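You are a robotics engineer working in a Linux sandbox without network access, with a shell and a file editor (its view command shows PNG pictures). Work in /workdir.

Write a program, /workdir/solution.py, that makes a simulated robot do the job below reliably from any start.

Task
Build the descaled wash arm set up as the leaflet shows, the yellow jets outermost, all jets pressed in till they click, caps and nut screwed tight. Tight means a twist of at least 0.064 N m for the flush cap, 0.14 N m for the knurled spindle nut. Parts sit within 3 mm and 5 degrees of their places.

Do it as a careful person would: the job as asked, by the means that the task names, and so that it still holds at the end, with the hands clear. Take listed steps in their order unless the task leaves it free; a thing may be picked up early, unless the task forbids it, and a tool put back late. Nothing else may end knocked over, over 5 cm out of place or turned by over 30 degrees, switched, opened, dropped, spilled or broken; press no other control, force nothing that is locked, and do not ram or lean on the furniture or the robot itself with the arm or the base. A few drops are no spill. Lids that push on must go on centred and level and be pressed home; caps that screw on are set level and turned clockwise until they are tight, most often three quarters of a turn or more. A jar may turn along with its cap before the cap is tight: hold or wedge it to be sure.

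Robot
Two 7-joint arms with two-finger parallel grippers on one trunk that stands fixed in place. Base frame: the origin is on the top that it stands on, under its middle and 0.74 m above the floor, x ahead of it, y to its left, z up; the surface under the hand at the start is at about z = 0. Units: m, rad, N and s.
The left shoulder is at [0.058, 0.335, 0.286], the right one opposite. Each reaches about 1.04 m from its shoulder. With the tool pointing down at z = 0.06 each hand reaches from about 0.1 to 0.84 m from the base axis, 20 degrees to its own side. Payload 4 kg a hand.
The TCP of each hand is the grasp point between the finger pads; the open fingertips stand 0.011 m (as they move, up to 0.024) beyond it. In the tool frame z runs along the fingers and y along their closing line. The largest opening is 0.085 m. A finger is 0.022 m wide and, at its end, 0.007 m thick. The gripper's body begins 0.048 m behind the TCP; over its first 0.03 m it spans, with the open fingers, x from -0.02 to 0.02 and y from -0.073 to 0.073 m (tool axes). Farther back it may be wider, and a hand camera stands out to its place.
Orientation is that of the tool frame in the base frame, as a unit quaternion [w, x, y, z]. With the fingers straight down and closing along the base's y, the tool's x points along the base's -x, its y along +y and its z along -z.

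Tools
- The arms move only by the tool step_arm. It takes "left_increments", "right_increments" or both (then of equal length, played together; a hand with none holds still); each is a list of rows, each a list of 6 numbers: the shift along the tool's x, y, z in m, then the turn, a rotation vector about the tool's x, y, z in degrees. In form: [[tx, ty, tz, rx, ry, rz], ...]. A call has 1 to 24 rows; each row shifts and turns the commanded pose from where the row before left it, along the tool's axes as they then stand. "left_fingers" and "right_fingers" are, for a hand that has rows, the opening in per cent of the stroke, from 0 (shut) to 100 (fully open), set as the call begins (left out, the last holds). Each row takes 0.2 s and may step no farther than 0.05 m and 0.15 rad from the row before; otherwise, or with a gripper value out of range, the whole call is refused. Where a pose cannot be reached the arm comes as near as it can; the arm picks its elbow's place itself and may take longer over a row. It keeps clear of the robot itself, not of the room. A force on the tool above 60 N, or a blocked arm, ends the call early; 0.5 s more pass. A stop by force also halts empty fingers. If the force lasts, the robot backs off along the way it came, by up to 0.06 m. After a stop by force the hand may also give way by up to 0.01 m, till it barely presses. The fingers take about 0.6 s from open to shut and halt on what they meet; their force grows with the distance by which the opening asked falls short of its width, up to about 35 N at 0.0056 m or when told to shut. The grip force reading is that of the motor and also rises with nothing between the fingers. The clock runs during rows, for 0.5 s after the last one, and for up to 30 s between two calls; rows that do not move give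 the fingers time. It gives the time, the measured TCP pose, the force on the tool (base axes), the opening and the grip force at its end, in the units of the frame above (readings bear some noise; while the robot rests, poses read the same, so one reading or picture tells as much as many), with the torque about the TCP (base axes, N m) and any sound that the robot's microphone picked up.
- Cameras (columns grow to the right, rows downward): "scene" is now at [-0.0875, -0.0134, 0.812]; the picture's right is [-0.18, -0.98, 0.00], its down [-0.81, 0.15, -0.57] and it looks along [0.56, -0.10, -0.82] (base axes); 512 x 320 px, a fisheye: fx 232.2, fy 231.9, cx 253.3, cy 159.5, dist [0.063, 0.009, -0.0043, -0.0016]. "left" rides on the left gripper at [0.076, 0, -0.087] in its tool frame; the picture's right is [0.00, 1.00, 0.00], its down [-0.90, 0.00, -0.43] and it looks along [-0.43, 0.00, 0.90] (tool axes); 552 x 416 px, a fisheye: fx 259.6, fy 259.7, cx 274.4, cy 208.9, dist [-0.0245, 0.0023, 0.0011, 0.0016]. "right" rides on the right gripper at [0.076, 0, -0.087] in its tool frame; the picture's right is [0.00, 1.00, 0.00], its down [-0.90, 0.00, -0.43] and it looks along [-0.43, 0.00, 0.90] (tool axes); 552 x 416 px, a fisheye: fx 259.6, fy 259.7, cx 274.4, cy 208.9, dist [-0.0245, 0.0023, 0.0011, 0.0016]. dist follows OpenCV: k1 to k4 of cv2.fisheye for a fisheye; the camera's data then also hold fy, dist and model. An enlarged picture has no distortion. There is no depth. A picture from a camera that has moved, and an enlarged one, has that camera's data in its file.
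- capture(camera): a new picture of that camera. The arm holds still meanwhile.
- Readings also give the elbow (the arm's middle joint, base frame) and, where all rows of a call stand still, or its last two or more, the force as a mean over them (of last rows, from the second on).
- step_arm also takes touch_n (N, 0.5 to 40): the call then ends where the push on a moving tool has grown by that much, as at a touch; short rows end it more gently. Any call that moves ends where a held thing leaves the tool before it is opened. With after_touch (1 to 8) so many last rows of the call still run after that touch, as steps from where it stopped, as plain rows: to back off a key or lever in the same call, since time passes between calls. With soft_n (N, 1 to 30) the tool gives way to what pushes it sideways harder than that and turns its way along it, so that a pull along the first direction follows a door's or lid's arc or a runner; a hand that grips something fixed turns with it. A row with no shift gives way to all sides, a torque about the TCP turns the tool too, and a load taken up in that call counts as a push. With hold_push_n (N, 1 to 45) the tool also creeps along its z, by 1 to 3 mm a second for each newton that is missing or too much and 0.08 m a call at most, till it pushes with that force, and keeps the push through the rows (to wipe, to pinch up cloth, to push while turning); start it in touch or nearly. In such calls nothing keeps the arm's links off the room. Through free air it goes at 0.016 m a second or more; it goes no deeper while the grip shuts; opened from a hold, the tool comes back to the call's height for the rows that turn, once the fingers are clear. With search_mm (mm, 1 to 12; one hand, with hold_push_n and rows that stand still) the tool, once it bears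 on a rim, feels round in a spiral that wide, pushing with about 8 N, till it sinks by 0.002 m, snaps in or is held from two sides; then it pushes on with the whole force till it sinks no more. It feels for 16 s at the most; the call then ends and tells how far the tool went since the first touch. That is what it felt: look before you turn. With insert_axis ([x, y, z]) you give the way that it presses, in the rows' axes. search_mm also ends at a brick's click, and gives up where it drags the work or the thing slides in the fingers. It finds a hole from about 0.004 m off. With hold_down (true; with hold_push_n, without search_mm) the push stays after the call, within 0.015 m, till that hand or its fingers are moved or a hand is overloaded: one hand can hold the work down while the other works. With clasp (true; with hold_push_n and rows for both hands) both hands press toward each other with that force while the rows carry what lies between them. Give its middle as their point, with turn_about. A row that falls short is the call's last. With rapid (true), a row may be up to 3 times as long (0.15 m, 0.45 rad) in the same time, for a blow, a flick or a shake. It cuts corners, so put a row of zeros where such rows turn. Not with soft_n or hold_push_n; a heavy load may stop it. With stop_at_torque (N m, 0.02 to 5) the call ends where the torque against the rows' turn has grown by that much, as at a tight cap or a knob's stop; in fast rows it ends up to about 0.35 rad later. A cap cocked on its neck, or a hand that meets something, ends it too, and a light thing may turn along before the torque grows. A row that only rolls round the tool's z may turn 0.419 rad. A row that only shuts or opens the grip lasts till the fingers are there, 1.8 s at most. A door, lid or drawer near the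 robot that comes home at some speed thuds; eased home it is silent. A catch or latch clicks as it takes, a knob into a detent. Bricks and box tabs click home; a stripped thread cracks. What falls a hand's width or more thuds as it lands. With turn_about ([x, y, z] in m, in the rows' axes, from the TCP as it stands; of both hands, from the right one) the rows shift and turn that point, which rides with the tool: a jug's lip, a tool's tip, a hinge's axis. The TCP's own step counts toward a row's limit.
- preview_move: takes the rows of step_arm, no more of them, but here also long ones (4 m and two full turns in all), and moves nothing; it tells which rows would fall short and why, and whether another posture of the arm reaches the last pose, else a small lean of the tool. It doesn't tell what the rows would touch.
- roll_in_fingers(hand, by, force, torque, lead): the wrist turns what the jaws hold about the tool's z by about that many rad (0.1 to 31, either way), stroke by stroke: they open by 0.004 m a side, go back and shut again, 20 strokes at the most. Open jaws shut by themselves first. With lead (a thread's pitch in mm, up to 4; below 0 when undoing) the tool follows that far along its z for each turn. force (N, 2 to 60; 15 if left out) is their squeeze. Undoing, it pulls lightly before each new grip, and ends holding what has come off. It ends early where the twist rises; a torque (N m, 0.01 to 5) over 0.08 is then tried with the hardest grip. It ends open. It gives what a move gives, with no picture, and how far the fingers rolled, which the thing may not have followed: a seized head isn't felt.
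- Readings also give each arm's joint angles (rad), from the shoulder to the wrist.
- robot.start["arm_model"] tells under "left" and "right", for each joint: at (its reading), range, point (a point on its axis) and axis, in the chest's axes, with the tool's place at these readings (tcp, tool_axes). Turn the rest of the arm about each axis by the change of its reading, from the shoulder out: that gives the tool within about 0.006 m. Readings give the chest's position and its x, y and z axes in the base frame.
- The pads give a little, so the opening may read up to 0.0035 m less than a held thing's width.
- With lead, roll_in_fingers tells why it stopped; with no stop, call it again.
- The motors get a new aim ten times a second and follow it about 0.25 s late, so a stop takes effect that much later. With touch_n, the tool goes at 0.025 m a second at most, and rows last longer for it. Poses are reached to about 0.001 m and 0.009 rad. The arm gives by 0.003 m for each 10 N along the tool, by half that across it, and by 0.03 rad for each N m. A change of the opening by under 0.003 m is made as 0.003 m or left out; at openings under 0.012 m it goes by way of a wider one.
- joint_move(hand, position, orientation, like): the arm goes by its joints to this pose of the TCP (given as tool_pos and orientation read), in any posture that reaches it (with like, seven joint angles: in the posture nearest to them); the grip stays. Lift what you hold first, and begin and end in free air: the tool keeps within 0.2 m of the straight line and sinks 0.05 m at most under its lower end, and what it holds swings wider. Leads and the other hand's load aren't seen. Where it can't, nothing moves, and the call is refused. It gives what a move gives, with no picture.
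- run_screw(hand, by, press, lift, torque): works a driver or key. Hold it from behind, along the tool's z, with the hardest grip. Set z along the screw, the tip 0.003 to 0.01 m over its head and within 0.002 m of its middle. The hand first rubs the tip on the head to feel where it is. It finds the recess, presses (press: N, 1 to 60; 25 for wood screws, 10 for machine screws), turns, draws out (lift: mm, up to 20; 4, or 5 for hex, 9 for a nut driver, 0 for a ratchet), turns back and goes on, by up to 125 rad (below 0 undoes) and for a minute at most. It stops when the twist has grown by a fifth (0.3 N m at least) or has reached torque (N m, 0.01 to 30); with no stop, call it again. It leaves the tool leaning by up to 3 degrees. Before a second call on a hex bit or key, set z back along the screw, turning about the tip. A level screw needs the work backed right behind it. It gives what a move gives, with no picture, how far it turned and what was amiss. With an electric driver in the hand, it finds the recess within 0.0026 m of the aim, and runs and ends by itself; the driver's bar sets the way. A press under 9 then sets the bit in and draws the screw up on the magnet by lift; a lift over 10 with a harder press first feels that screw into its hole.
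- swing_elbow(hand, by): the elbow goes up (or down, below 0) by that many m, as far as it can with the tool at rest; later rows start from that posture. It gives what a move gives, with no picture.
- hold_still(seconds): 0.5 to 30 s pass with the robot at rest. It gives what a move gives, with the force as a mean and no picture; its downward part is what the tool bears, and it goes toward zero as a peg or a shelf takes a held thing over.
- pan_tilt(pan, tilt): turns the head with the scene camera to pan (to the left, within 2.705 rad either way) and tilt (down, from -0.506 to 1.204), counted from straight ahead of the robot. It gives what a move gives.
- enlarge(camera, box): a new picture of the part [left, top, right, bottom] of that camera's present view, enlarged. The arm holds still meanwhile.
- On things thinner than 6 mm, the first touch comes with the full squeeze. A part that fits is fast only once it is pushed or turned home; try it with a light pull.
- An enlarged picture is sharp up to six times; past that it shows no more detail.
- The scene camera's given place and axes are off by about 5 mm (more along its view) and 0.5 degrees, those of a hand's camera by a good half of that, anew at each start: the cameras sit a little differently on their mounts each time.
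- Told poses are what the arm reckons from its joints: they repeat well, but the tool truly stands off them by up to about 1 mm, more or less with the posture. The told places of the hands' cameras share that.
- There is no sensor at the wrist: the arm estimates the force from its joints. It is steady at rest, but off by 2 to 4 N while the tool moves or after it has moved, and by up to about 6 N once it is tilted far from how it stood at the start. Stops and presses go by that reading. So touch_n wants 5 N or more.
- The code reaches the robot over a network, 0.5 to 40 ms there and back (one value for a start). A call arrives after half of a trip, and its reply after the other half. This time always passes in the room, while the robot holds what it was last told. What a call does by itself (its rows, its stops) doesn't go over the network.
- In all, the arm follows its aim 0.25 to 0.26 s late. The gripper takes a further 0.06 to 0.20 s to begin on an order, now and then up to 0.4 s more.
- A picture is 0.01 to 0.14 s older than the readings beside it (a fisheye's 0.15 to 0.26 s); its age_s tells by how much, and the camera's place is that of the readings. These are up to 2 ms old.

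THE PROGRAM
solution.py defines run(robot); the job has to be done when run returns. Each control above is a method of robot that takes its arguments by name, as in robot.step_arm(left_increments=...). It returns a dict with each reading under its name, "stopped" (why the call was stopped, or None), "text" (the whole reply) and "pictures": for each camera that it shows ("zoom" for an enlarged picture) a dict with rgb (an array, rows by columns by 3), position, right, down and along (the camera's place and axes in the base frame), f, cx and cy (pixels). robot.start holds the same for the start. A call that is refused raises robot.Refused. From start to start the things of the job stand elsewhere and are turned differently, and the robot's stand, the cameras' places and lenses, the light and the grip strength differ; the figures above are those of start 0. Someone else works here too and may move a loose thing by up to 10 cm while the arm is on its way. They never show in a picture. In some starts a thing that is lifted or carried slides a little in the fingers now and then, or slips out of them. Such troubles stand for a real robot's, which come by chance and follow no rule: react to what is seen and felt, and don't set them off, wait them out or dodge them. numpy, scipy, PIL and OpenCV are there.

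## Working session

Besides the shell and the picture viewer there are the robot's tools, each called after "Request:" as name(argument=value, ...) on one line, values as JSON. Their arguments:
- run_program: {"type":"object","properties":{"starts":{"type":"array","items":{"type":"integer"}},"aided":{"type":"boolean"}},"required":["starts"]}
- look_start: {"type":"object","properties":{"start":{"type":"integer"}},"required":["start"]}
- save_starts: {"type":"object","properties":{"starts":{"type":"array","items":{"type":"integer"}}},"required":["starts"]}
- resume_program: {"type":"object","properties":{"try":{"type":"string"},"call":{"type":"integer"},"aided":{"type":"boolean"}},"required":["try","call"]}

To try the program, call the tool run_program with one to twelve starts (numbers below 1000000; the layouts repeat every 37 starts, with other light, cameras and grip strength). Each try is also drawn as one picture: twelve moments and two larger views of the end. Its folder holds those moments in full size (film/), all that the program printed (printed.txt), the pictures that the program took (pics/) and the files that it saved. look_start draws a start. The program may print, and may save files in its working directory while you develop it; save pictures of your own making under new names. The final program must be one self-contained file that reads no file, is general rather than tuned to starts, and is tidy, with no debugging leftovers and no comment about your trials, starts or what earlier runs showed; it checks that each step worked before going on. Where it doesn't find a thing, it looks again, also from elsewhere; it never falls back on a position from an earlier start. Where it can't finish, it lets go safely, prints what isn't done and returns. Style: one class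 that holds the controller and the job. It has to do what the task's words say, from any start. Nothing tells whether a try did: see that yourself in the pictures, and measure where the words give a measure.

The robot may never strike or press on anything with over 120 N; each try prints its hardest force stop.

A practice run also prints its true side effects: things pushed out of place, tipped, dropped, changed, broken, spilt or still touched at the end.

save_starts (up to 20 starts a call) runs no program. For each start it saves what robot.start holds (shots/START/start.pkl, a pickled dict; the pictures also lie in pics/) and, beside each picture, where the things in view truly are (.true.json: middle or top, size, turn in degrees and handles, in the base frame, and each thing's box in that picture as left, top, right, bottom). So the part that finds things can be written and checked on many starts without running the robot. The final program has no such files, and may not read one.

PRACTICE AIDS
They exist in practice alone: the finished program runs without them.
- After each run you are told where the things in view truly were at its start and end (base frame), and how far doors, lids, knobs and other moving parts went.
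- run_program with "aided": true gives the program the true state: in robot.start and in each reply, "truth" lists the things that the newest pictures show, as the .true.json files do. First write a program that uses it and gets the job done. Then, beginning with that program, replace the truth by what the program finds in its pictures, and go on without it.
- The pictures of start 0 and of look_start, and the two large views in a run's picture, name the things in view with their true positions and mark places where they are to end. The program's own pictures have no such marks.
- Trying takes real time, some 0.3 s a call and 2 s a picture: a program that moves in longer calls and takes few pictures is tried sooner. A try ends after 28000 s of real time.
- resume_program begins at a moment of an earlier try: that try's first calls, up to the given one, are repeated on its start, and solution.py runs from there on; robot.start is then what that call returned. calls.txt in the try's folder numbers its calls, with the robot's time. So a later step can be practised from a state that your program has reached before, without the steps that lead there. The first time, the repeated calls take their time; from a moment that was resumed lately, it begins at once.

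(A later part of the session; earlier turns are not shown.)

```bash
cd /workdir; cat dev/build.py; cat dev/run.py; cat src/70_job.py
```

```text
import sys,glob
def build(extra=(),final=False):
    txt=''.join(open(f).read() for f in sorted(glob.glob('/workdir/src/[0-9]*.py')))
    for e in extra: txt+='\n\n'+open('/workdir/dev/'+e).read()
    return txt
def load(extra=()):
    import types
    txt=build(extra); open('/tmp/built.py','w').write(txt)
    m=types.ModuleType('sol'); exec(compile(txt,'/tmp/built.py','exec'),m.__dict__); return m
if __name__=='__main__':
    open('/workdir/solution.py','w').write(build(sys.argv[1:]))
import traceback, functools
def loc(s,pose):
    q=np.linalg.inv(s.plate)@pose
    return '(%.1f %.1f %.1f|%.2f %.2f %.2f%s)'%(*q[:3,3],*q[:3,2],' y%.2f'%((np.degrees(np.arctan2(q[1,0],q[0,0]))+90)%180-90))
class Dev(Mech):
    calls=0; last={}; tag=''; depth=0; t0=time.process_time(); best=None
    def log(s,*a): print('[%d %.0f]'%(s.calls,s.state['clock']),*a,flush=True,file=LOG)
    begun=0
    def joint_leg(s,hand,posture,*a):
        q=s.joints(hand); r=Mech.joint_leg(s,hand,posture,*a); print(s.calls,hand,bool(s.held),r,q.tolist(),np.round(posture,3).tolist(),s.joints(hand).tolist(),file=LEGS)
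        if not r: s.log('LEG',hand,q.tolist(),np.round(posture,3).tolist(),'now',s.joints(hand).tolist(),'other',s.joints(HANDS[hand=='left']).tolist())
        return r
    def sink(s,hand,*a):
        r=Mech.sink(s,hand,*a)
        if len(a)==3 and r>2.5: s.log('SINK short %.1f'%r,s.state['stopped'],s.force(hand),s.joints(hand),s.state['text'][:200].replace('\n',' | '))
        return r
    def persevere(s,task,*a):
        s.begun=s.calls
        if s.skip>0: s.skip-=1; return
        Mech.persevere(s,task,*a)
    skip=0
    def let_go(s):
        s.begun=s.calls; Mech.let_go(s)
    def check_thin_arm(s):
        s.log('=== FINAL'); pickle.dump({k:v for k,v in s.__dict__.items() if k in('mounts','offsets','plate','fixtures','parts','parked','n','calls','done')},open(f'state_{s.calls:04d}.pkl','wb'))
        Mech.check_thin_arm(s)
    def call(s,name,**a):
        if s.calls-s.begun>LIMIT: raise RuntimeError('too long')
        try: r=Mech.call(s,name,**a)
        except s.robot.Refused as e:
            s.calls+=1; s.log('REFUSED',name,str(e)[:100]); raise
        s.calls+=1
        if r.get('pictures'): s.last=r
        if name=='joint_move' and r['stopped']: s.log('JOINT STOP',r['stopped'])
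        elif r.get('stopped') and not any(w in r['stopped'] for w in ('as was asked','left the tool','twist','torque')): s.log('STEP STOP',name,r['stopped'][:160])
        for l in r['text'].split('\n'):
            if l.startswith('heard') or 'slid' in l or 'left the' in l or 'search' in l or 'felt' in l: s.log('TEXT',l[:200])
        if name=='roll_in_fingers' or 'search_mm' in a or 'stop_at_torque' in a:
            h=a.get('hand') or ('left' if 'left_increments' in a else 'right'); s.log('  ',name,r.get('fingers rolled'),(r['stopped'] or '')[:70],loc(s,s.tool(h)),'F',s.force(h),'M',r[h+'_moment'],'q',s.joints(h))
        return r
    def true_of(s,kind,pose):
        c=[from_truth(t) for t in s.last.get('truth',[]) if NAMES.get(t['name'])==kind]
        if not c: return ''
        k=min(range(len(c)),key=lambda k:np.linalg.norm(c[k][1][:3,3]-pose[:3,3]))
        return 'TRUE '+loc(s,c[k][1])+str([t for t in s.last['truth'] if NAMES.get(t['name'])==kind][k]['foot_top_z'])
    def zoom(s,*a):
        v=Mech.zoom(s,*a); s.n+=1; v.n=s.n
        if SAVE:
            d=dict(v.__dict__); d.update(mounts=dict(s.mounts),offsets=dict(s.offsets),plate=s.plate,tool=s.tool(v.camera),parts=[Record(**p.__dict__) for p in s.parts],fixtures=s.fixtures,held=s.held,truth=s.last.get('truth'),tag=s.tag)
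            pickle.dump(d,open(f'v{s.n:03d}_{s.tag}.pkl','wb'))
        return v
    def fit(s,kind,pose,views,*a,**k):
        f=Mech.fit(s,kind,pose,views,*a,**k); f.n=[getattr(v,'n',0) for v in views]; s.fits.append(f); return f
    def bestfit(s): 
        f=max(s.fits,key=lambda f:f.support); return f'sup {f.support:.2f} v{f.n}'
    def calibrate(s):
        s.tag='calib'; s.fits=[]; Mech.calibrate(s); s.log('plate',s.plate[:3,3],s.offsets,[round(float(f.support),2) for f in s.fits],[s.mounts[h][:3,3] for h in HANDS])
    def sweep(s,*a):
        s.tag='sweep'; v=Mech.sweep(s,*a); s.log('sweep',len(v)); s.tag='close'; return v
    def recognise(s,kinds,views,place,*a):
        f=Mech.recognise(s,kinds,views,place,*a)
        if len(a)==1: s.log('spot',f.kind,'%.2f'%f.support,f.n,loc(s,f.pose),s.true_of(f.kind,f.pose))
        return f
    def measure(s,part,*a,**k):
        s.tag='measure'; s.fits=[]; ok=Mech.measure(s,part,*a,**k); s.log('measure',part.kind,ok,s.bestfit(),loc(s,part.pose),s.true_of(part.kind,part.pose)); s.tag='close'; return ok
    def take(s,part,way):
        s.tag='take'; s.fits=[]; s.log('take',part.kind,way.hand,way.grip.style,'open',way.opening,'cost %.1f'%way.cost,loc(s,part.pose)); p0=part.pose
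        try: Mech.take(s,part,way)
        finally: s.fits and s.log('   hover fit %.2f'%s.fits[0].support,s.fits[0].n,(s.fits[0].pose-p0)[:3,3],'gap %.1f'%s.opening(way.hand))
    def gauge_grip(s,view):
        s.fits=[]; g=s.held.grip; Mech.gauge_grip(s,view); d=g.copy(); d=np.linalg.inv(s.held.grip)@g
        k=s.held.part.kind; m=FIGURES[k].height/2*UP
        s.log('   grip',s.bestfit(),len(s.fits),'moved',carry(np.linalg.inv(s.held.grip),m)-carry(np.linalg.inv(g),m),Rotation.from_matrix(d[:3,:3]).as_rotvec(degrees=True),loc(s,s.held_pose()),s.true_of(k,s.held_pose()))
    def aim(s,way,rim,base=None):
        s.tag='aim'; Mech.aim(s,way,rim,base)
        if base: s.log('   base %.2f'%s.fits[-1].support,loc(s,s.fits[-1].pose),'spin',loc(s,way.spin))
    def lower(s,way,height,stride):
        left=Mech.lower(s,way,height,stride); s.log('   lower to %.1f left %.1f'%(height,left),loc(s,s.held_pose()),'F',s.force(way.hand),'stop' if s.state['stopped'] else ''); return left
    def press(s,part,goal):
        s.pressing=[]; r=Mech.press(s,part,goal); s.log('pressed',r,' '.join(s.pressing)); s.pressing=None; return r
    pressing=None
    def tighten(s,part,goal):
        r=Mech.tighten(s,part,goal); s.log('tightened',r); return r
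    def step(s,hand,rows,*a,**k):
        r=Mech.step(s,hand,rows,*a,**k)
        if s.pressing is not None and len(rows)==1: s.pressing.append('%.1f:%.0f'%(s.tool(hand)[2,3]-fingertip(s.opening(hand)),s.force(hand)[2]))
        return r
    def move_aside(s,part,*a):
        s.log('ASIDE',part.kind,loc(s,part.pose)); r=Mech.move_aside(s,part,*a); s.log('aside done',r); return r
    def install(s,kind,goal):
        s.log('=== STEP',kind,loc(s,goal),'cpu %.0f'%(time.process_time()-s.t0))
        pickle.dump({k:v for k,v in s.__dict__.items() if k in('mounts','offsets','plate','fixtures','parts','parked','n','calls','done')},open(f'state_{s.calls:04d}.pkl','wb'))
        return Mech.install(s,kind,goal)
SAVE=True; LIMIT=450
def run(robot):
    if RESUME:
        st=pickle.load(open(f'/workdir/shots/{RESUME[0].split("start")[-1]}/start.pkl','rb'))
        s=Dev(Record(start=st)); s.robot=robot; s.state=robot.start
        s.__dict__.update(pickle.load(open(f'/workdir/runs/{RESUME[0]}/state_{RESUME[1]:04d}.pkl','rb'))); s.set_plate(s.plate)
        s.skip=2+sum(p.placed for p in s.parts); s.done=0; s.begun=s.calls
    else: s=Dev(robot)
    s.fits=[]
    global LOG,print,LEGS
    LEGS=open('legs.txt','w')
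    LOG=open('log.txt','w'); out=sys.stdout; import builtins
    def print(*a,file=None,**k): builtins.print(*a,file=file,**k) if file else (builtins.print('[%d] TROUBLE'%s.calls,*a,file=LOG,flush=True))
    try:
        if 'HOOK' in globals(): HOOK(s)
        s.run(); w='DONE' if s.done==16 else 'FAILED %d'%s.done; s.log(w,'cpu %.0f'%(time.process_time()-s.t0)); builtins.print(w)
    except Exception as e: traceback.print_exc(file=LOG); s.log('FAILED'); builtins.print('FAILED',sum(p.placed for p in s.parts),repr(e))
    LOG.close(); LEGS.close()
import sys
RESUME=None

    # ---- The job

    def free_places(self, part, hand):
        """Poses in which a part can be set down on the open table near it, handy for a hand or for both."""
        places = table_grid(self.plate, (-180, 261), (-460, 461), 20, 0).reshape(-1, 3)
        built = block(self.plate, (-75, 75), (-230, 230), (0, 100))
        solids = [solid for solid in self.solids(part) if solid.high[2] > 1] + [built]
        if part.kind in BARS:
            poses = (frame(places[:, None], self.plate[:3, :3]) @ turned(UP, np.arange(0, 180, 30))).reshape(-1, 4, 4)
        else:
            poses = frame(places)
        spheres = self.part_spheres(part.kind)
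        centres = carry(poses, spheres[:, :3])
        gaps = np.minimum(sphere_gaps(centres * (1, 1, 0.2), spheres[:, 3], solids, 45.0),
                          carry(np.linalg.inv(self.plate), centres)[..., 0] - TABLE_EDGE - 60).min(axis=1)
        places, found = poses[:, :3, 3], []
        costs = np.where(gaps < 12, np.inf, np.linalg.norm(places - part.pose[:3, 3], axis=1) / 250 - gaps / 15)
        for hands in ([hand], HANDS) * 3:
            totals = costs + sum(((np.linalg.norm((places - self.arms[each].base)[:, :2], axis=1) - 480) / 150) ** 4
                                 for each in hands)
            if np.isfinite(totals.min()):
                found.append(poses[np.argmin(totals)])
                costs[np.linalg.norm(places - found[-1][:3, 3], axis=1) < 70] = np.inf
        return found

    def fitting_grips(self, kind, pose):
        """The grips with which a part can be set on its place."""
        slants = (0,) if kind in TWISTS else (0, 22, 32) if kind in BARS else (0, 25, 35, 45, 55, 64)
        poses = [pose]
        if kind in SHAPES and SHAPES[kind].symmetric:
            poses.append(pose @ frame(SHAPES[kind].height * UP) @ turned(EX, 180))
        return [grip for pose in poses for grip in self.grips(kind, pose, slants, True)]

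    def plan_fitting(self, part, goal):
        """Ways to take a part and to set it on its place, or None."""
        solids = self.solids(part)
        picks = self.pick_ways(self.fitting_grips(part.kind, part.pose), solids)
        return self.best_pair(part.kind, picks, [goal], solids, self.rim(part.kind, goal) + 35)

    @staticmethod
    def rim(kind, goal):
        """The height of a part's foot at which it first meets what it goes on."""
        return goal[2, 3] + 9 if kind == 'cap' or 'jet' in kind else SPINDLE_TOP

    def stances(self, part, hand):
        """Lists of poses in which to lay a part aside: the right way up, or else lying."""
        places = self.free_places(part, hand)
        stances = [places] if 'jet' not in part.kind or part.pose[2, 2] > 0.7 else []
        if part.kind in SHAPES:
            lying = frame((-SHAPES[part.kind].height / 2, 0, SHAPES[part.kind].radius)) @ turned(EY, 90)
            stances.append([place @ turned(UP, yaw) @ lying for place in places for yaw in range(0, 360, 30)])
        return stances if places else []

    def ready_poses(self, part, poses):
        """Of a list of like poses, the best from which a part can go straight to the next place for its kind."""
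        kind, solids, options = part.kind, self.solids(part), []
        goal = next(self.goal(y, z) for each, y, z in STEPS[self.done:] if each == kind)
        grips = self.styles(sorted(self.fitting_grips(kind, poses[0]), key=lambda grip: grip.cost))
        for hand in HANDS:
            puts = {way.grip.style: way for way in reversed(
                self.put_ways([hand], kind, [goal], grips.values(), solids, self.rim(kind, goal) + 35))}
            options += [(way.cost + way.grip.cost + puts[way.grip.style].cost, way.goal) for way in self.put_ways(
                [hand], kind, poses, [grips[style] for style in puts], solids, 70)]
        return [poses[k] for k in {k for cost, k in options if cost < min(options)[0] + 1.2}]

    def loose_picks(self, part, solids):
        """Yields lists of ways to take a part in any manner, the surer ones first."""
        slants = (0, 22) if part.kind in BARS else range(0, 181, 15)
        yield self.pick_ways(self.grips(part.kind, part.pose, slants, False), solids)
        if abs(part.pose[2, 2]) < 0.7:
            yield self.pick_ways(self.pinches(part.kind, part.pose), solids)

    def plan_aside(self, part):
        """Ways to take a part and to lay it where it is easy to take, or None."""
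        solids = self.solids(part)
        for picks in filter(None, self.loose_picks(part, solids)):
            stances = self.stances(part, picks[0].hand)
            for poses in itertools.chain((self.ready_poses(part, poses) for poses in stances), stances):
                ways = self.best_pair(part.kind, picks, poses, solids, 60)
                if ways:
                    return ways
        return None

    def move_aside(self, part):
        """Lays a part where it is easy to take; tells whether there is a way to."""
        ways = self.plan_aside(part)
        if ways:
            self.take(part, ways[0])
            self.set_aside(ways[1])
        return bool(ways)

    def make_room(self, place, *but):
        """Moves aside the loose part that is nearest to a place; tells whether there is one."""
        near = [(sphere_gaps(place[None], 0, self.part_solids(part.kind, part.pose), 90.0)[0], k)
                for k, part in enumerate(self.parts) if not part.placed and not any(part is other for other in but)]
        return any(self.move_aside(self.parts[k]) for gap, k in sorted(near) if gap < 90)

    def put_back(self):
        """Lays aside the part that a failed step has left in the hand."""
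        hand, part = self.held.hand, self.held.part
        self.check_held()
        self.rise(hand, self.tool(hand)[2, 3] + SPINDLE_TOP + 35 - part.pose[2, 3], 6)
        grip = Record(hold=self.held.grip, width=self.held.width + 1)
        for drop, poses in itertools.product((0, 4, 9, 16), self.stances(part, hand)):
            for way in self.put_ways([hand], part.kind, raised(np.array(poses), drop), [grip], self.solids(), 60)[:1]:
                return self.set_aside(way)
        raise Trouble(f'there is no room for the {part.kind}')

    def fetch(self, kind, goal):
        """Takes a loose part of a kind so that it can go on its place; gives the way to set it there."""
        self.search([kind])
        for _ in range(5):
            loose = sorted((part for part in self.parts if part.kind == kind and not part.placed),
                           key=lambda part: np.linalg.norm((part.pose - goal)[:3, 3]))
            for part in loose:
                ways = self.plan_fitting(part, goal)
                if ways:
                    self.take(part, ways[0])
                    return ways[1]
            if not self.pick_ways(self.fitting_grips(kind, goal), self.solids(*loose)):
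                moved = self.make_room(goal[:3, 3])
            else:
                moved = (any(self.move_aside(part) for part in loose)
                         or any(self.make_room(self.middle(part), part) for part in loose))
            if not moved:
                break
        raise Trouble(f'no {kind} is found that a hand can take')

    def clear_plate(self):
        """Moves away what would be in the way of the wash arms, or out of reach beside them."""
        built = [block(self.plate, (-30, 30), (-207, 207), (0, 120))]
        for part in [part for part in self.parts if not part.placed and part.kind != 'wide arm']:
            spheres = self.part_spheres(part.kind)
            gap = sphere_gaps(carry(part.pose, spheres[:, :3]), spheres[:, 3], built, 90.0).min()
            if gap < 0 or gap < 90 and not any(self.loose_picks(part, self.solids(part) + built)):
                if not self.move_aside(part) and self.make_room(self.middle(part), part):
                    self.move_aside(part)

    def set_on(self, kind, goal):
        """Fetches a part and sets it on its place; a cap or the nut is started on its thread."""
        if kind == 'wide arm':
            self.clear_plate()
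        way = self.fetch(kind, goal)
        part, seat, rim = self.held.part, goal[2, 3], self.rim(kind, goal)
        base = Record(kind='plate', pose=self.plate) if rim == SPINDLE_TOP else self.part('wide arm')
        if kind in TWISTS or 'jet' in kind:
            rims = [(rim, 2 if kind in TWISTS else 6)]
        else:
            rims = [(rim, 6), (THREAD_FOOT, 5)] + [(CRADLE_TOP, 8)] * (kind == 'wide arm')
            rims += [(seat + 21, 2) if kind == 'bush' else (seat + 2, 0)]
        self.insert(way, rims, base)
        self.lower(way, seat - 1, 1)
        if kind in TWISTS:
            turn = np.clip(math.degrees(self.wrist_room(way.hand, self.joints(way.hand)) - 0.3), 8, 120)
            self.step(way.hand, [(0, 0, 0, 0, 0, turn / 8)] * 8, hold_push_n=7, stop_at_torque=TWISTS[kind])
        self.release(way)
        return part

    def install(self, kind, goal):
        """One try at a step of the leaflet. It goes on from where a former try has left the part."""
        part = next((part for part in self.parts if part.kind == kind and not part.placed
                     and self.sits(part, goal, STARTED.get(kind, 2.2))), None) or self.set_on(kind, goal)
        fast = self.press(part, goal) if kind in PRESSED else self.tighten(part, goal) if kind in TWISTS else True
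        self.locate(part, fitted=True)
        if not self.sits(part, goal, 2.2):
            raise Trouble(f'the {kind} does not sit right')
        if not fast:
            raise Trouble(f'the {kind} is not fast')
        part.placed = True
        if kind in BARS:
            ahead = unit(part.pose[:3, 1] * (1, 1, 0))
            part.pose = frame((*carry(part.pose, 22 * UP)[:2], goal[2, 3]),
                              np.column_stack([np.cross(ahead, UP), ahead, UP]))

    @staticmethod
    def sits(part, goal, height):
        """Whether a part is on its place or at most so far above it."""
        error, half = np.linalg.inv(goal) @ part.pose, FIGURES[part.kind].height / 2 * UP
        x, y, z = carry(error, half) - half
        tilt = angle_between(error[:3, 2], UP)
        if part.kind in BARS:
            straight = tilt < 4 and abs(error[0, 1]) < 0.04
        else:
            straight = min(tilt, 180 - tilt if SHAPES[part.kind].symmetric else tilt) < 5
        return straight and math.hypot(x, y) < 2.5 and -2.5 < z < height

    def part(self, kind):
        return next(part for part in self.parts if part.kind == kind)

    def goal(self, y, z):
        """A part's place: on the spindle, or on the wide arm as that lies."""
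        arm = next((part.pose for part in self.parts if y and part.placed and part.kind == 'wide arm'), self.plate)
        ahead = arm[:3, 1] * np.sign(arm[:3, 1] @ self.plate[:3, 1])
        return frame((*(arm[:2, 3] + y * ahead[:2]), z), self.plate[:3, :3])

    def check_thin_arm(self):
        """The thin arm turns freely: makes sure that it has stayed in line."""
        part, goal = self.part('thin arm'), self.goal(*next(place for kind, *place in STEPS if kind == 'thin arm'))
        if not (self.measure(part, 40) and self.sits(part, goal, 2.5)):
            part.pose = goal
            self.swing_back(part, goal)
            raise Trouble('the thin arm was not seen in line')

    def persevere(self, task, tries, action):
        """Carries out an action, trying again in other ways after mishaps."""
        self.setbacks = []
        for _ in range(tries):
            self.attempt = None
            try:
                self.free_hands()
                return action()
            except (Trouble, self.robot.Refused) as trouble:
                print(f'{task}: {trouble}')
                self.setbacks = self.setbacks + [self.attempt] if self.attempt else []
        raise Trouble(f'{task} does not work')

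    def free_hands(self):
        """Leaves nothing in the fingers, and both hands above the work."""
        if self.held:
            self.put_back()
        for hand in HANDS:
            self.rise(hand, SPINDLE_TOP + 20)

    def let_go(self):
        """Lowers what may still be held till it touches, opens the fingers and takes both arms away."""
        if self.held:
            hand = self.held.hand
            self.sink(hand, self.held_pose()[2, 3], 4)
            self.set_fingers(hand, self.opening(hand) + 10)
            self.held = None
        for hand in HANDS:
            self.rise(hand, SPINDLE_TOP + 50)
            self.park(hand)

    def run(self):
        try:
            self.persevere('finding the plate', 2, self.calibrate)
            self.persevere('finding the parts', 2, self.survey)
            for kind, y, z in STEPS:
                self.persevere(f'fitting the {kind}', 10, lambda: self.install(kind, self.goal(y, z)))
                self.done += 1
            self.persevere('lining up the thin arm', 4, self.check_thin_arm)
            print('The wash arm set is built.')
        except Trouble as trouble:
            left = ', '.join(kind for kind, _, _ in STEPS[self.done:])
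            print(f'Not done: {trouble}.' + f' Still to be fitted: {left}.' * bool(left))
        finally:
            self.let_go()


def run(robot):
    WashArmJob(robot).run()
```

```bash
cd /workdir; cat src/60_hand.py
```

```text
    # ---- Taking and setting down

    def sink(self, hand, depth, stride, touch=8):
        """Lowers the tool by depth or till it touches something; gives the way that is left."""
        goal = raised(self.tool(hand), -depth)
        if depth > 0:
            self.glide(hand, goal, stride, touch_n=touch)
        return self.tool(hand)[2, 3] - goal[2, 3]

    def rise(self, hand, height, stride=12):
        """Lifts the tool straight up to a height."""
        for _ in range(3):
            if self.tool(hand)[2, 3] < height - 2:
                self.glide(hand, raised(self.tool(hand), height - self.tool(hand)[2, 3]), stride)

    def approach(self, way):
        self.attempt = way
        self.travel(way.hand, way.posture)

    def withdraw(self, way):
        """Opens the fingers and goes back up."""
        self.set_fingers(way.hand, way.opening)
        self.rise(way.hand, self.tool(way.hand)[2, 3] + 15, 4)
        self.rise(way.hand, way.pose[2, 3] + way.rise)

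    def held_pose(self):
        return self.tool(self.held.hand) @ np.linalg.inv(self.held.grip)

    def take(self, part, way):
        """Checks that a part still lies as planned, grips it and lifts it."""
        hand, bar = way.hand, part.kind in BARS
        self.approach(way)
        self.set_fingers(hand, FULL_OPENING)
        view = self.zoom(hand, way.pose[:3, 3], 260 if bar else 90)
        found = self.fit(part.kind, part.pose, [view], (0.8, 0.8, 0.4) + (0.3 if bar else 1.5,) * 3, 2.5,
                         solids=self.solids(part))
        if found.support < 0.4 and not part.doubted:
            part.doubted = True
            self.locate(part)
            raise Trouble(f'the {part.kind} may have moved')
        change = found.pose @ np.linalg.inv(part.pose) if found.support >= 0.4 else np.eye(4)
        goal, part.doubted = change @ way.pose, False
        self.set_fingers(hand, way.opening)
        stopped = self.glide(hand, raised(goal, 22), 5, touch_n=12)
        if not stopped:
            self.settle(hand, raised(goal, 22))
        if stopped or self.sink(hand, 22, 2.5, 10) > 2.5:
            self.withdraw(way)
            self.locate(part)
            raise Trouble(f'the fingers met something beside the {part.kind}')
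        self.set_fingers(hand, 0)
        pinched = way.grip.style[0] == 'pinch'
        if not (-14 if pinched else -3.5) < self.opening(hand) - way.grip.width < 1.5:
            self.withdraw(way)
            self.locate(part)
            raise Trouble(f'the fingers missed the {part.kind}')
        grip = np.linalg.inv(change @ way.grip.spin) @ self.tool(hand)
        grip[:3, 3] += grip[:3, 1] * ((way.grip.hold - grip)[:3, 3] @ grip[:3, 1])
        self.held = Record(hand=hand, part=part, grip=grip, width=self.opening(hand), pinched=pinched)
        self.glide(hand, raised(self.tool(hand), 10), 2.5)
        self.rise(hand, goal[2, 3] + way.rise)
        self.check_held()

    def check_held(self):
        """Makes sure that the fingers are not empty."""
        held = self.held
        if (12 if held.pinched else held.width - 4) < self.opening(held.hand) < held.width + 4:
            held.part.pose = self.held_pose()
            return
        self.held = None
        self.rise(held.hand, SPINDLE_TOP + 50)
        self.lose(held.part, self.tool(held.hand)[:3, 3])
        raise Trouble(f'the {held.part.kind} slipped out of the fingers')

    def gauge_grip(self, view):
        """Measures how the held part lies in the fingers. It is more apt to slide in them than to turn."""
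        part, tool = self.held.part, self.tool(self.held.hand)
        bar, best = part.kind in BARS, Record(support=0)
        for turn, z, x in itertools.product((0, -4, 4) if bar else (0, -12, 12), (0, 4), (0, -4, 4)):
            if best.support < (0.5 if bar else 0.6):
                start = tool @ frame((x, 0, z)) @ turned(EY, turn) @ np.linalg.inv(self.held.grip)
                found = self.fit(part.kind, start, [view], (1.6, 1.2, 1.6, 0.7, 4 if turn else 1, 0.7), 2.5,
                                 tool[:3, :3])
                found.support -= 0.05 * any((x, z)) + 0.15 * bool(turn)
                best = max(best, found, key=lambda fit: fit.support)
        if best.support > 0.35:
            self.held.grip, part.pose = np.linalg.inv(best.pose) @ tool, best.pose

    def over(self, way, height):
        """The tool's pose with the held part over its place and its foot at a height."""
        return raised(way.spin @ self.held.grip, height - way.spin[2, 3])

    def hand_clear(self, *poses):
        fingers, body = self.hand_gaps(np.array(poses), self.held.width, self.solids())
        return fingers.min() > -1.5 and body.min() > -3

    def sidestep(self, way, rim):
        """A tool pose over the held part's place from which the camera sees that place past the part."""
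        pose, kind = self.over(way, rim + 25), self.held.part.kind
        ahead = unit(pose[:3, 1 if kind in BARS else 0] * (1, 1, 0))
        for shift in (55, -55) if kind in BARS else (0, 15, 25, 35, 45):
            aside = frame(-shift * ahead) @ pose
            solids = self.part_solids(kind, aside @ np.linalg.inv(self.held.grip))
            if self.hand_clear(raised(aside, -5)) and not self.hidden(
                    (aside @ CAMERA)[None, :3, 3], np.append(way.spin[:2, 3], rim), solids, 4.0)[0]:
                return aside
        return pose

    def aim(self, way, rim, base=None):
        """From over its place, measures the held part and the base that it goes on in one and the same picture."""
        part = self.held.part
        for _ in range(2):
            before = self.held.grip
            self.settle(way.hand, self.sidestep(way, rim) if base else self.over(way, rim + 25))
            self.check_held()
            centre = (self.middle(part) + (*way.spin[:2, 3], rim)) / 2
            view = self.zoom(way.hand, centre, 220 if part.kind in BARS else 100)
            self.gauge_grip(view)
            if not self.hand_clear(self.over(way, rim + 25), way.spin @ self.held.grip):
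                raise Trouble(f'the {part.kind} has shifted in the fingers')
            if np.linalg.norm((before - self.held.grip)[:3, 3]) < 4:
                break
        if base:
            found = self.fit(base.kind, base.pose, [view], (1, 1, 0.4, 0, 0, 0.1), 2.5,
                             solids=self.solids_of(self.parts, [base]))
            if found.support > 0.3:
                way.spin = found.pose @ np.linalg.inv(way.base) @ way.spin
                way.base = found.pose
        self.settle(way.hand, self.over(way, rim + 25))

    def lower(self, way, height, stride):
        """Lowers the held part's foot to a height; gives the way that is left."""
        left = self.sink(way.hand, self.held_pose()[2, 3] - height, stride)
        self.check_held()
        return left

    def release(self, way):
        self.held.part.pose, self.held = self.held_pose(), None
        self.withdraw(way)

    def set_aside(self, way):
        """Sets the held part down on the table."""
        part = self.held.part
        self.approach(way)
        if self.held.pinched:
            self.settle(way.hand, self.over(way, way.spin[2, 3] + 25))
        else:
            self.aim(way, way.spin[2, 3])
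        self.lower(way, way.spin[2, 3] + 5, 4)
        self.lower(way, way.spin[2, 3] - 1, 1)
        self.release(way)
        self.locate(part)

    def feel_in(self, hand):
        """Feels round for the hole while the held part bears on a rim."""
        down = self.tool(hand)[2, :3] * -1
        self.step(hand, np.zeros((4, 6)), hold_push_n=9, search_mm=4, insert_axis=down.tolist())

    def pass_rim(self, way, rim, depth):
        """Lowers the held part past a rim until its foot is so deep in; tells whether it got there."""
        if self.held_pose()[2, 3] > rim + 7:
            for _ in range(3):
                if self.lower(way, rim + 5, 5) < 2:
                    break
                self.glide(way.hand, raised(self.tool(way.hand), 2), 2)
            if rim == CRADLE_TOP or rim == way.rim:
                self.settle(way.hand, self.over(way, rim + 5))
        if self.lower(way, rim - depth, 1.2) > 1.5:
            self.feel_in(way.hand)
            self.check_held()
            self.lower(way, rim - depth, 1.2)
        return self.held_pose()[2, 3] < rim - depth + 1.5

    def insert(self, way, rims, base):
        """Brings the held part to its place and lowers it past rims, given as height and depth."""
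        self.approach(way)
        way.base, way.rim = base.pose, rims[0][0]
        for _ in range(4):
            self.aim(way, way.rim, base)
            if all(self.pass_rim(way, *rim) for rim in rims):
                return
            self.glide(way.hand, raised(self.tool(way.hand), way.rim + 25 - self.held_pose()[2, 3]), 6)
        raise Trouble(f'the {self.held.part.kind} does not go in')

    def handiest(self, ways, task):
        if not ways:
            raise Trouble(f'no hand can {task}')
        return min(ways, key=lambda way: way.cost + 0.3 * self.joint_distance(way.posture, self.joints(way.hand))
                   + (way.hand == self.parked))

    def press(self, part, goal):
        """Presses a jet or a bush home with the fingertips; tells whether it clicked or took the whole force."""
        opening, limit = (16, 42) if part.kind == 'bush' else (0, 50)
        top = carry(goal, SHAPES[part.kind].height * UP)
        way = self.handiest(self.press_ways(top, opening, (0, 25), self.solids(part), SPINDLE_TOP + 50),
                            f'press the {part.kind}')
        self.approach(way)
        self.set_fingers(way.hand, opening)
        self.settle(way.hand, raised(way.pose, self.middle(part)[2] - top[2] + SHAPES[part.kind].height / 2 + 8))
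        idle, home = self.force(way.hand)[2], False
        while not home and self.tool(way.hand)[2, 3] > way.pose[2, 3] - 5:
            reply = self.step(way.hand, [np.append(-0.0018 * self.tool(way.hand)[2, :3], (0, 0, 0))])
            home = 'snap' in reply['text'] or 'click' in reply['text'] or self.force(way.hand)[2] - idle > limit
            if reply['stopped']:
                break
        self.rise(way.hand, self.tool(way.hand)[2, 3] + 20, 4)
        self.rise(way.hand, way.pose[2, 3] + way.rise)
        part.pose = goal
        return home

    def straddle(self, part, goal, grips, above):
        """Brings open fingers down round a part that sits so far above its place; gives the way."""
        way = self.handiest(self.put_ways(HANDS, part.kind, [goal], grips, self.solids(part), goal[2, 3] + 50),
                            f'turn the {part.kind}')
        self.approach(way)
        self.set_fingers(way.hand, way.opening)
        self.settle(way.hand, raised(way.pose, above + 25))
        if self.sink(way.hand, 25, 2.5, 10) > 2.5:
            self.withdraw(way)
            self.locate(part, fitted=True)
            raise Trouble(f'the fingers met something beside the {part.kind}')
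        return way

    def tighten(self, part, goal):
        """Screws a cap or the nut down; tells whether it then withstands the twist, twice."""
        above = np.clip(part.pose[2, 3] - goal[2, 3], 1, STARTED[part.kind]) + 1
        way = self.straddle(part, goal, self.fitting_grips(part.kind, goal)[:2], above)
        rolled, angle, tight = [], 2 * math.pi * (above + 2) / PITCHES[part.kind], False
        while not tight and len(rolled) < 12 and sum(rolled) < angle - 0.5:
            reply = self.call('roll_in_fingers', hand=way.hand, by=min(angle - sum(rolled), 25), force=20,
                              torque=TWISTS[part.kind], lead=PITCHES[part.kind])
            rolled.append(reply['fingers rolled'])
            tight = len(rolled) > 1 and max(rolled[-2:]) < 0.15
        self.withdraw(way)
        part.pose = goal
        return tight

    def swing_back(self, part, goal):
        """Turns a wash arm into line by closing the fingers over its place."""
        grips = [Record(hold=grip.hold, width=60) for grip in self.fitting_grips(part.kind, goal)]
        way = self.straddle(part, goal, grips, 1)
        self.set_fingers(way.hand, 2 * BARS[part.kind].side)
        self.withdraw(way)
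```

```bash
cd /workdir; cat src/00_head.py
```

```text
"""Builds the wash arm set on its spindle, in the order of the leaflet.

Lengths are in mm and poses are 4 x 4 matrices in the base frame. A part's frame has its origin in
the middle of its foot and z along its axis; a wash arm's y runs along its bar. The plate's frame
stands on the table under the spindle, with y along the plate and x toward the leaflet.
"""
import itertools
import math
from types import SimpleNamespace as Record

import cv2
import numpy as np
from scipy.optimize import least_squares
from scipy.sparse.csgraph import dijkstra
from scipy.spatial.transform import Rotation

HANDS = ('left', 'right')
EX, EY, UP = np.eye(3)
FULL_OPENING = 85.0
FAR = 60.0  # gaps are not told apart beyond this


def round_shape(profile, circles, band, lowest, bore=0.0, symmetric=False):
    """A round part. profile: (radius, height) from the foot to the top; circles: those that show as edges; band: the
    heights that the pads may hold; lowest: how far down the pads may reach when the part is set on its place."""
    around = np.array([(math.cos(turn), math.sin(turn), 0) for turn in np.arange(16) * math.pi / 8])
    radii, heights = np.transpose(profile)
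    core = [0.75 * np.interp(z, heights, radii) * around[::2] + z * UP for z in np.linspace(2, heights[-1] - 2, 4)]
    return Record(profile=profile, circles=circles, band=band, lowest=lowest, bore=bore, symmetric=symmetric,
                  radius=radii.max(), height=heights[-1], core=np.vstack(core),
                  rings=np.array([radius * around + z * UP for radius, z in profile]))


JET = round_shape([(4, 0), (5, 1.3), (5, 9), (9.5, 9), (9.5, 21), (6, 26)],
                  [(4, 0), (9.5, 9), (9.5, 21), (6, 26), (2.75, 26)], (10, 21), 2.0)
SHAPES = {
    'washer': round_shape([(15.9, 0), (15.9, 8)], [(15.9, 0.2), (15.9, 7.9), (6.45, 0.5), (6.45, 7.5)],
                          (0.5, 7.5), 1.3, bore=6.7, symmetric=True),
    'spacer': round_shape([(15.9, 0), (15.9, 24)], [(15.9, 0.2), (15.9, 23.9), (6.5, 0.7), (6.5, 23.3)],
                          (6, 23.5), 4.0, bore=6.8, symmetric=True),
    'bush': round_shape([(9.55, 0), (9.7, 18), (14.95, 18), (14.95, 27)],
                        [(9.55, 0.2), (14.95, 18.1), (14.95, 26.9), (6.7, 1.2), (6.7, 25.8)],
                        (18, 26.5), 19.0, bore=7.1),
    'cap': round_shape([(14.1, 0), (14.1, 16), (12, 18)], [(14.1, 0.3), (14.1, 16), (12, 18), (8.5, 0)], (3, 16), 3.0),
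    'nut': round_shape([(15.9, 0), (15.9, 20), (5, 22)], [(15.9, 0.5), (15.9, 20), (5.5, 0)], (3, 19), 3.0),
    'red jet': JET,
    'yellow jet': JET,
}
HUES = {'red jet': 'red', 'yellow jet': 'yellow', 'bush': 'yellow', 'spacer': 'green', 'board': 'blue'}

# Wash arms: half length, half width and height of the bar, radius and height of the hub, and the
# studs (ports or nozzles) with their places along the bar, radius and top.
BARS = {
    'wide arm': Record(reach=200, side=18, deck=20, radius=23, height=23, studs=(52, 92, 132, 178), stud=9.5,
                       stud_top=30),
    'thin arm': Record(reach=188, side=8, deck=15, radius=17, height=24, studs=(70, 115, 160), stud=5,
                       stud_top=21),
}
# The blue boards: the stretch of the plate's y in which each is sought, its half length and width, its blocks as
# x and y ranges and top, and its posts as x, y, radius and top.
BOARDS = [
    Record(zone=(-470, -140), size=(125, 62.5), blocks=[((-125, 125), (-62.5, 62.5), 8.5)],
           posts=[(x, y, 9, 19) for x in (-93, -31, 31) for y in (-30, 30)]),
    Record(zone=(140, 470), size=(125, 62.5), blocks=[((-125, 125), (-62.5, 62.5), 8.5)],
           posts=[(80, 32, 5.5, 24), (-80, -32, 5.5, 24)]),
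    Record(zone=(-210, 210), size=(62, 110), posts=[],
           blocks=[((-60, 60), (-100, 100), 5), ((-65, 65), (90, 110), 14), ((-65, 65), (-110, -90), 14)]),
]
# The leaflet leans back from its lower edge. Its boldest print, as strokes from and to (up the sheet, along it).
LEAFLET_LEAN, LEAFLET_HEIGHT, LEAFLET_REACH = 29.0, 302.0, 211.0
LEAFLET_PRINT = [((40, -50), (40, -192)), ((60, -50), (60, -192)), ((58, 100), (23, -16)), ((288, 200), (288, 20)),
                 ((236, 197), (218, 134))]
# The leaflet's steps: the part, its place along the plate and the height of its foot.
STEPS = [('washer', 0, 30), ('wide arm', 0, 38), ('bush', 0, 44), ('red jet', -52, 59), ('red jet', 52, 59),
         ('red jet', -92, 59), ('red jet', 92, 59), ('yellow jet', -132, 59), ('yellow jet', 132, 59),
         ('cap', -178, 58), ('cap', 178, 58), ('spacer', 0, 71), ('thin arm', 0, 95), ('bush', 0, 101),
         ('washer', 0, 128), ('nut', 0, 137)]
PRESSED = ('bush', 'red jet', 'yellow jet')
STARTED = {'bush': 18, 'red jet': 4, 'yellow jet': 4, 'cap': 5.5, 'nut': 12}  # the height left to press or to screw
TWISTS = {'cap': 0.15, 'nut': 0.25}  # N m, well over what counts as tight
PITCHES = {'cap': 2.0, 'nut': 1.5}
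SWEEP = [(-70, -360), (210, -360), (210, -120), (-90, -120), (-90, 120), (210, 120), (210, 360), (-70, 360)]
OUTSKIRTS = [(-120, -640), (160, -640), (400, -520), (400, 380), (160, 500), (-120, 500), (-220, 0)]
LOOKALIKES = (('red jet',), ('yellow jet', 'bush'), ('spacer',), ('cap', 'washer', 'nut'))
HAND_OUTLINE = np.array([(0, 0, 0, 40), (0, 40, -55, 42), (0, -40, -55, 42), (0, 0, -110, 60), (75, 0, -105, 35),
                         (50, 0, -152, 52), (0, 0, -200, 52), (0, 0, -260, 52)])  # spheres in the tool frame
MAST = np.array([(0, 0, 90), (-160, 0, 735)])  # the pole that bears the scene camera
SPINDLE_TOP, THREAD_FOOT, CRADLE_TOP, SHOULDER_TOP = 151.0, 136.0, 57.0, 30.0
ON_TABLE, ON_ARM = 13.0, 68.0  # heights of the middles of loose parts
LEFT_WALL, BACK_WALL, TABLE_EDGE = 595.0, 520.0, -300.0  # in the plate's frame


def unit(vector):
    vector = np.asarray(vector, float)
    return vector / np.maximum(np.linalg.norm(vector, axis=-1, keepdims=True), 1e-12)


def frame(origin=(0, 0, 0), axes=np.eye(3)):
    """Pose(s) from origin(s) and rotation(s)."""
    origin, axes = np.asarray(origin, float), np.asarray(axes, float)
    pose = np.zeros(np.broadcast_shapes(origin.shape[:-1], axes.shape[:-2]) + (4, 4))
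    pose[..., :3, :3], pose[..., :3, 3], pose[..., 3, 3] = axes, origin, 1
    return pose


def turned(axis, degrees):
    """Pose(s) turned about an axis through the origin."""
    return frame(axes=Rotation.from_rotvec(np.multiply.outer(degrees, axis), degrees=True).as_matrix())


def raised(pose, height):
    return frame(np.multiply.outer(height, UP)) @ pose


def carry(pose, points):
    """Points given in a frame, in that frame's parent."""
    return np.asarray(points, float) @ np.swapaxes(pose[..., :3, :3], -1, -2) + (
        pose[:3, 3] if pose.ndim == 2 else pose[..., None, :3, 3])


def along(origin, axis):
    """Frame with z on the axis and x as far up as it can be."""
    axis = unit(axis)
    side = unit(np.cross(axis, UP if abs(axis[2]) < 0.9999 else EX))
    return frame(origin, np.column_stack([np.cross(side, axis), side, axis]))


def table_grid(pose, x, y, pitch, height):
    """Level grid of points in a frame; rows run along its x, columns along its y."""
    return carry(pose, np.stack(np.meshgrid(np.arange(*x, pitch), np.arange(*y, pitch), [height], indexing='ij'),
                                axis=-1)[:, :, 0])


def angle_between(first, second):
    return np.degrees(np.arccos(np.clip(np.sum(unit(first) * unit(second), axis=-1), -1, 1)))


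def block(pose, x, y, z, rounding=0.0):
    """Solid that spans the given (from, to) ranges in a frame, with rounded upright edges."""
    spans = np.sort([x, y, z]).astype(float)
    centre, half = carry(pose, spans.mean(axis=1)), np.ptp(spans, axis=1) / 2
    extent = np.abs(pose[:3, :3]) @ half
    return Record(centre=centre, axes=pose[:3, :3], half=half - (rounding, rounding, 0), rounding=rounding,
                  low=centre - extent, high=centre + extent)


def post(pose, x, y, radius, z):
    return block(pose, (x - radius, x + radius), (y - radius, y + radius), z, radius)


def solid_distance(solid, points):
    x, y, z = (np.abs((points - solid.centre) @ solid.axes) - solid.half).T
    flat = np.hypot(np.maximum(x, 0), np.maximum(y, 0)) + np.minimum(np.maximum(x, y), 0) - solid.rounding
    return np.hypot(np.maximum(flat, 0), np.maximum(z, 0)) + np.minimum(np.maximum(flat, z), 0)


def sphere_gaps(centres, radii, solids, far=FAR):
    """Gap from each sphere to the nearest solid."""
    points, radii = centres.reshape(-1, 3), np.broadcast_to(radii, centres.shape[:-1]).ravel()
    gaps = np.full(len(points), far)
    if len(points):
        low, high = points.T - (radii + far), points.T + (radii + far)
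        least, most = low.min(axis=1), high.max(axis=1)
        for solid in solids:
            if (least < solid.high).all() and (most > solid.low).all():
                near = np.flatnonzero(low[2] < solid.high[2])
                for k in (1, 0):
                    near = near[(low[k, near] < solid.high[k]) & (high[k, near] > solid.low[k])]
                gaps[near] = np.minimum(gaps[near], solid_distance(solid, points[near]) - radii[near])
    return gaps.reshape(centres.shape[:-1])


def segment_distance(points, start, end):
    run, offset = end - start, points - start
    share = np.clip(np.sum(offset * run, axis=-1) / np.maximum(np.sum(run * run, axis=-1), 1e-9), 0, 1)
    return np.linalg.norm(offset - share[..., None] * run, axis=-1)


def fingertip(opening):
    """How far the fingertips stand beyond the TCP."""
    return math.sqrt(57.05 ** 2 - (opening / 2 - 5) ** 2) - 32.3


def hand_spheres(opening):
    """The fingers and the rest of the hand as spheres (x, y, z, radius) in the tool frame."""
    tip, face = fingertip(opening), opening / 2
    finger = [(x, face + 3.5, tip - z, 3.5) for x in (-7.5, -2.5, 2.5, 7.5) for z in (3.5, 9, 15, 22, 30)]
    finger += [(x, face + y, tip - 0.5, 0.5) for x in (-10.5, 0, 10.5) for y in (0.5, 6.5)]
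    finger += [(0, face + 6.5, tip - z, 7) for z in (13, 21, 29)]
    finger += [(x, face + 12, tip - 7, 1) for x in (-6, 6)]
    side = [(x, y, z, 9) for x in (-12.5, 0, 12.5) for y, z in np.linspace((14, -75), (face + 8, tip - 44), 5)]
    side += [(0, y, z, 15) for y, z in np.linspace((face + 18, tip - 50), (51, -80), 3)]
    side += [(0, 34, -84, 17), (0, 14, -62, 16), (0, 26, -68, 16), (0, 14, -85, 22)]
    side += [(-47, 8, -91, 13), (-47, 8, -110, 13), (-30, 8, -91, 13), (62, 30, -152, 22), (24, 14, -112, 14),
             (-24, 14, -112, 14), (0, 27, -112, 14)]
    middle = [(0, 0, -62, 16), (28, 0, -112, 14), (80, 0, -98, 26), (55, 0, -118, 20), (62, 0, -152, 22),
              (0, 0, -140, 44), (0, 0, -175, 50), (0, 0, -215, 52), (0, 0, -260, 54), (0, 0, -309, 62)]
    mirror = (1, -1, 1, 1)
    return np.vstack([finger, np.multiply(finger, mirror)]), np.vstack([side, np.multiply(side, mirror), middle])


def lathe(profile, circles, x=0, y=0, bore=0):
    """Round piece of a figure, with the circles that show on it; both as (radius, height)."""
    return Record(profile=np.array(profile, float), circles=circles, spot=np.array([x, y, 0.0]), bore=bore)


def figure(pitch, lathes, box=None, rounding=0.0):
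    """What a thing looks like: round pieces and perhaps a box with rounded edges. Its circles are kept as points,
    pitch apart, each with the circle's direction there."""
    circles = []
    for piece in lathes:
        for radius, height in piece.circles:
            out = turned(UP, np.linspace(0, 360, 8 + round(6 * radius / pitch), endpoint=False))[:, :3, 0]
            circles.append(np.hstack([piece.spot + radius * out + height * UP, np.cross(UP, out)]))
    height = max(piece.profile[-1, 1] for piece in lathes)
    return Record(pitch=pitch, lathes=lathes, circles=np.vstack(circles), height=height, rounding=rounding,
                  box=box and np.array(box, float) + (rounding, -rounding))


def strokes(start, end, pitch):
    """Points along a line, each with the line's direction."""
    count = max(1, round(np.linalg.norm(end - start) / pitch))
    return np.hstack([start + np.outer(np.arange(0.5, count) / count, end - start),
                      np.tile(unit(end - start), (count, 1))])


def outlines(thing, eye):
    """Yields the straight outlines of a figure, as seen from a place in its frame."""
    for piece in thing.lathes:
        x, y, z = eye - piece.spot
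        for (lower, low), (upper, high) in zip(piece.profile, piece.profile[1:]):
            cos = (lower + (upper - lower) * (z - low) / (high - low)) / (math.hypot(x, y) + 1e-9) if high > low else 1
            for turn in math.atan2(y, x) + math.acos(cos) * np.array([-1, 1]) if abs(cos) < 1 else ():
                out = np.array([math.cos(turn), math.sin(turn), 0])
                yield strokes(piece.spot + lower * out + low * UP, piece.spot + upper * out + high * UP, thing.pitch)
    if thing.box is not None:
        middle = thing.box.mean(axis=1)
        for start, end in itertools.combinations(np.array(list(itertools.product(*thing.box))), 2):
            faces = np.sign((start + end) / 2 - middle)
            if np.count_nonzero(faces) == 2 and np.sum((eye - start) * faces > 0) == 1:
                out = unit(np.cross(end - start, eye - start))
                out *= thing.rounding * np.sign(out @ faces)
                yield strokes(start + out, end + out, 2 * thing.pitch)


def visible(thing, points, eye):
    """Which points of a figure it does not itself hide from a place in its frame."""
    rays = points[:, None] + unit(eye - points)[:, None] * (1.8 * thing.height * np.linspace(0.09, 1, 16)[:, None] ** 2)
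    inside = np.zeros(rays.shape[:2], bool)
    if thing.box is not None:
        inside |= ((rays > thing.box[:, 0]) & (rays < thing.box[:, 1])).all(axis=2)
    for piece in thing.lathes:
        radii, heights = piece.profile.T
        out = np.hypot(*(rays - piece.spot).T[:2]).T
        inside |= (out >= piece.bore) & (out < np.interp(rays[..., 2], heights, radii, 0, 0) - 0.03)
    return ~inside.any(axis=1)


def visible_edges(thing, eye):
    edges = np.vstack([thing.circles, *outlines(thing, eye)])
    edges = edges[visible(thing, edges[:, :3], eye)]
    return edges[:, :3], edges[:, 3:]


SIDES = list(itertools.product((-1, 1), repeat=2))
FIGURES = {kind: figure(1.5, [lathe(shape.profile, shape.circles, bore=shape.bore)]) for kind, shape in SHAPES.items()}
FIGURES['plate'] = figure(
    2, [lathe([(22, 18), (14, 19), (14, 30), (6, 30), (6, 136), (5, 136), (5, 151)],
              [(22, 18), (14, 30.1), (3.9, 151.3)])]
    + [lathe([(0, 10)], [(4.9, 11.7)], 24 * x, 185 * y) for x, y in SIDES], ((-35, 35), (-200, 200), (0, 10)), 2)
FIGURES['wide arm'] = figure(
    2.5, [lathe([(22.8, 0), (22.8, 23)], [(22.8, 23), (10.5, 23)])]
    + [lathe([(9.3, 20), (9.3, 29.4)], [(9.3, 29.4), (5.3, 28.8)], y=side * y, bore=7)
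       for side in (-1, 1) for y in (52, 92, 132)]
    + [lathe([(8.5, 20), (8.5, 29)], [(5.5, 29)], y=side * 178) for side in (-1, 1)],
    ((-18, 18), (-199.5, 199.5), (1, 19.5)), 3)
FIGURES['thin arm'] = figure(
    2.5, [lathe([(16.8, 0), (16.8, 23.6)], [(16.8, 23.6), (10.8, 23.6)])]
    + [lathe([(4.6, 17.8), (2, 23.8)], [(4.6, 18.8)], y=side * y) for side in (-1, 1) for y in (70, 115, 160)],
    ((-8, 8), (-187.5, 187.5), (2, 14)), 2)
TILTS = np.array([turned(UP, yaw) @ turned(EY, tilt) for tilt in range(0, 181, 15) for yaw in np.linspace(
    0, 360, max(1, round(24 * math.sin(math.radians(tilt)))), endpoint=False)])
CAMERA = frame((76, 0, -87)) @ turned(EY, -25.5) @ turned(UP, 90)  # a hand camera in the tool frame


class Trouble(Exception):
    """A step did not work."""
```

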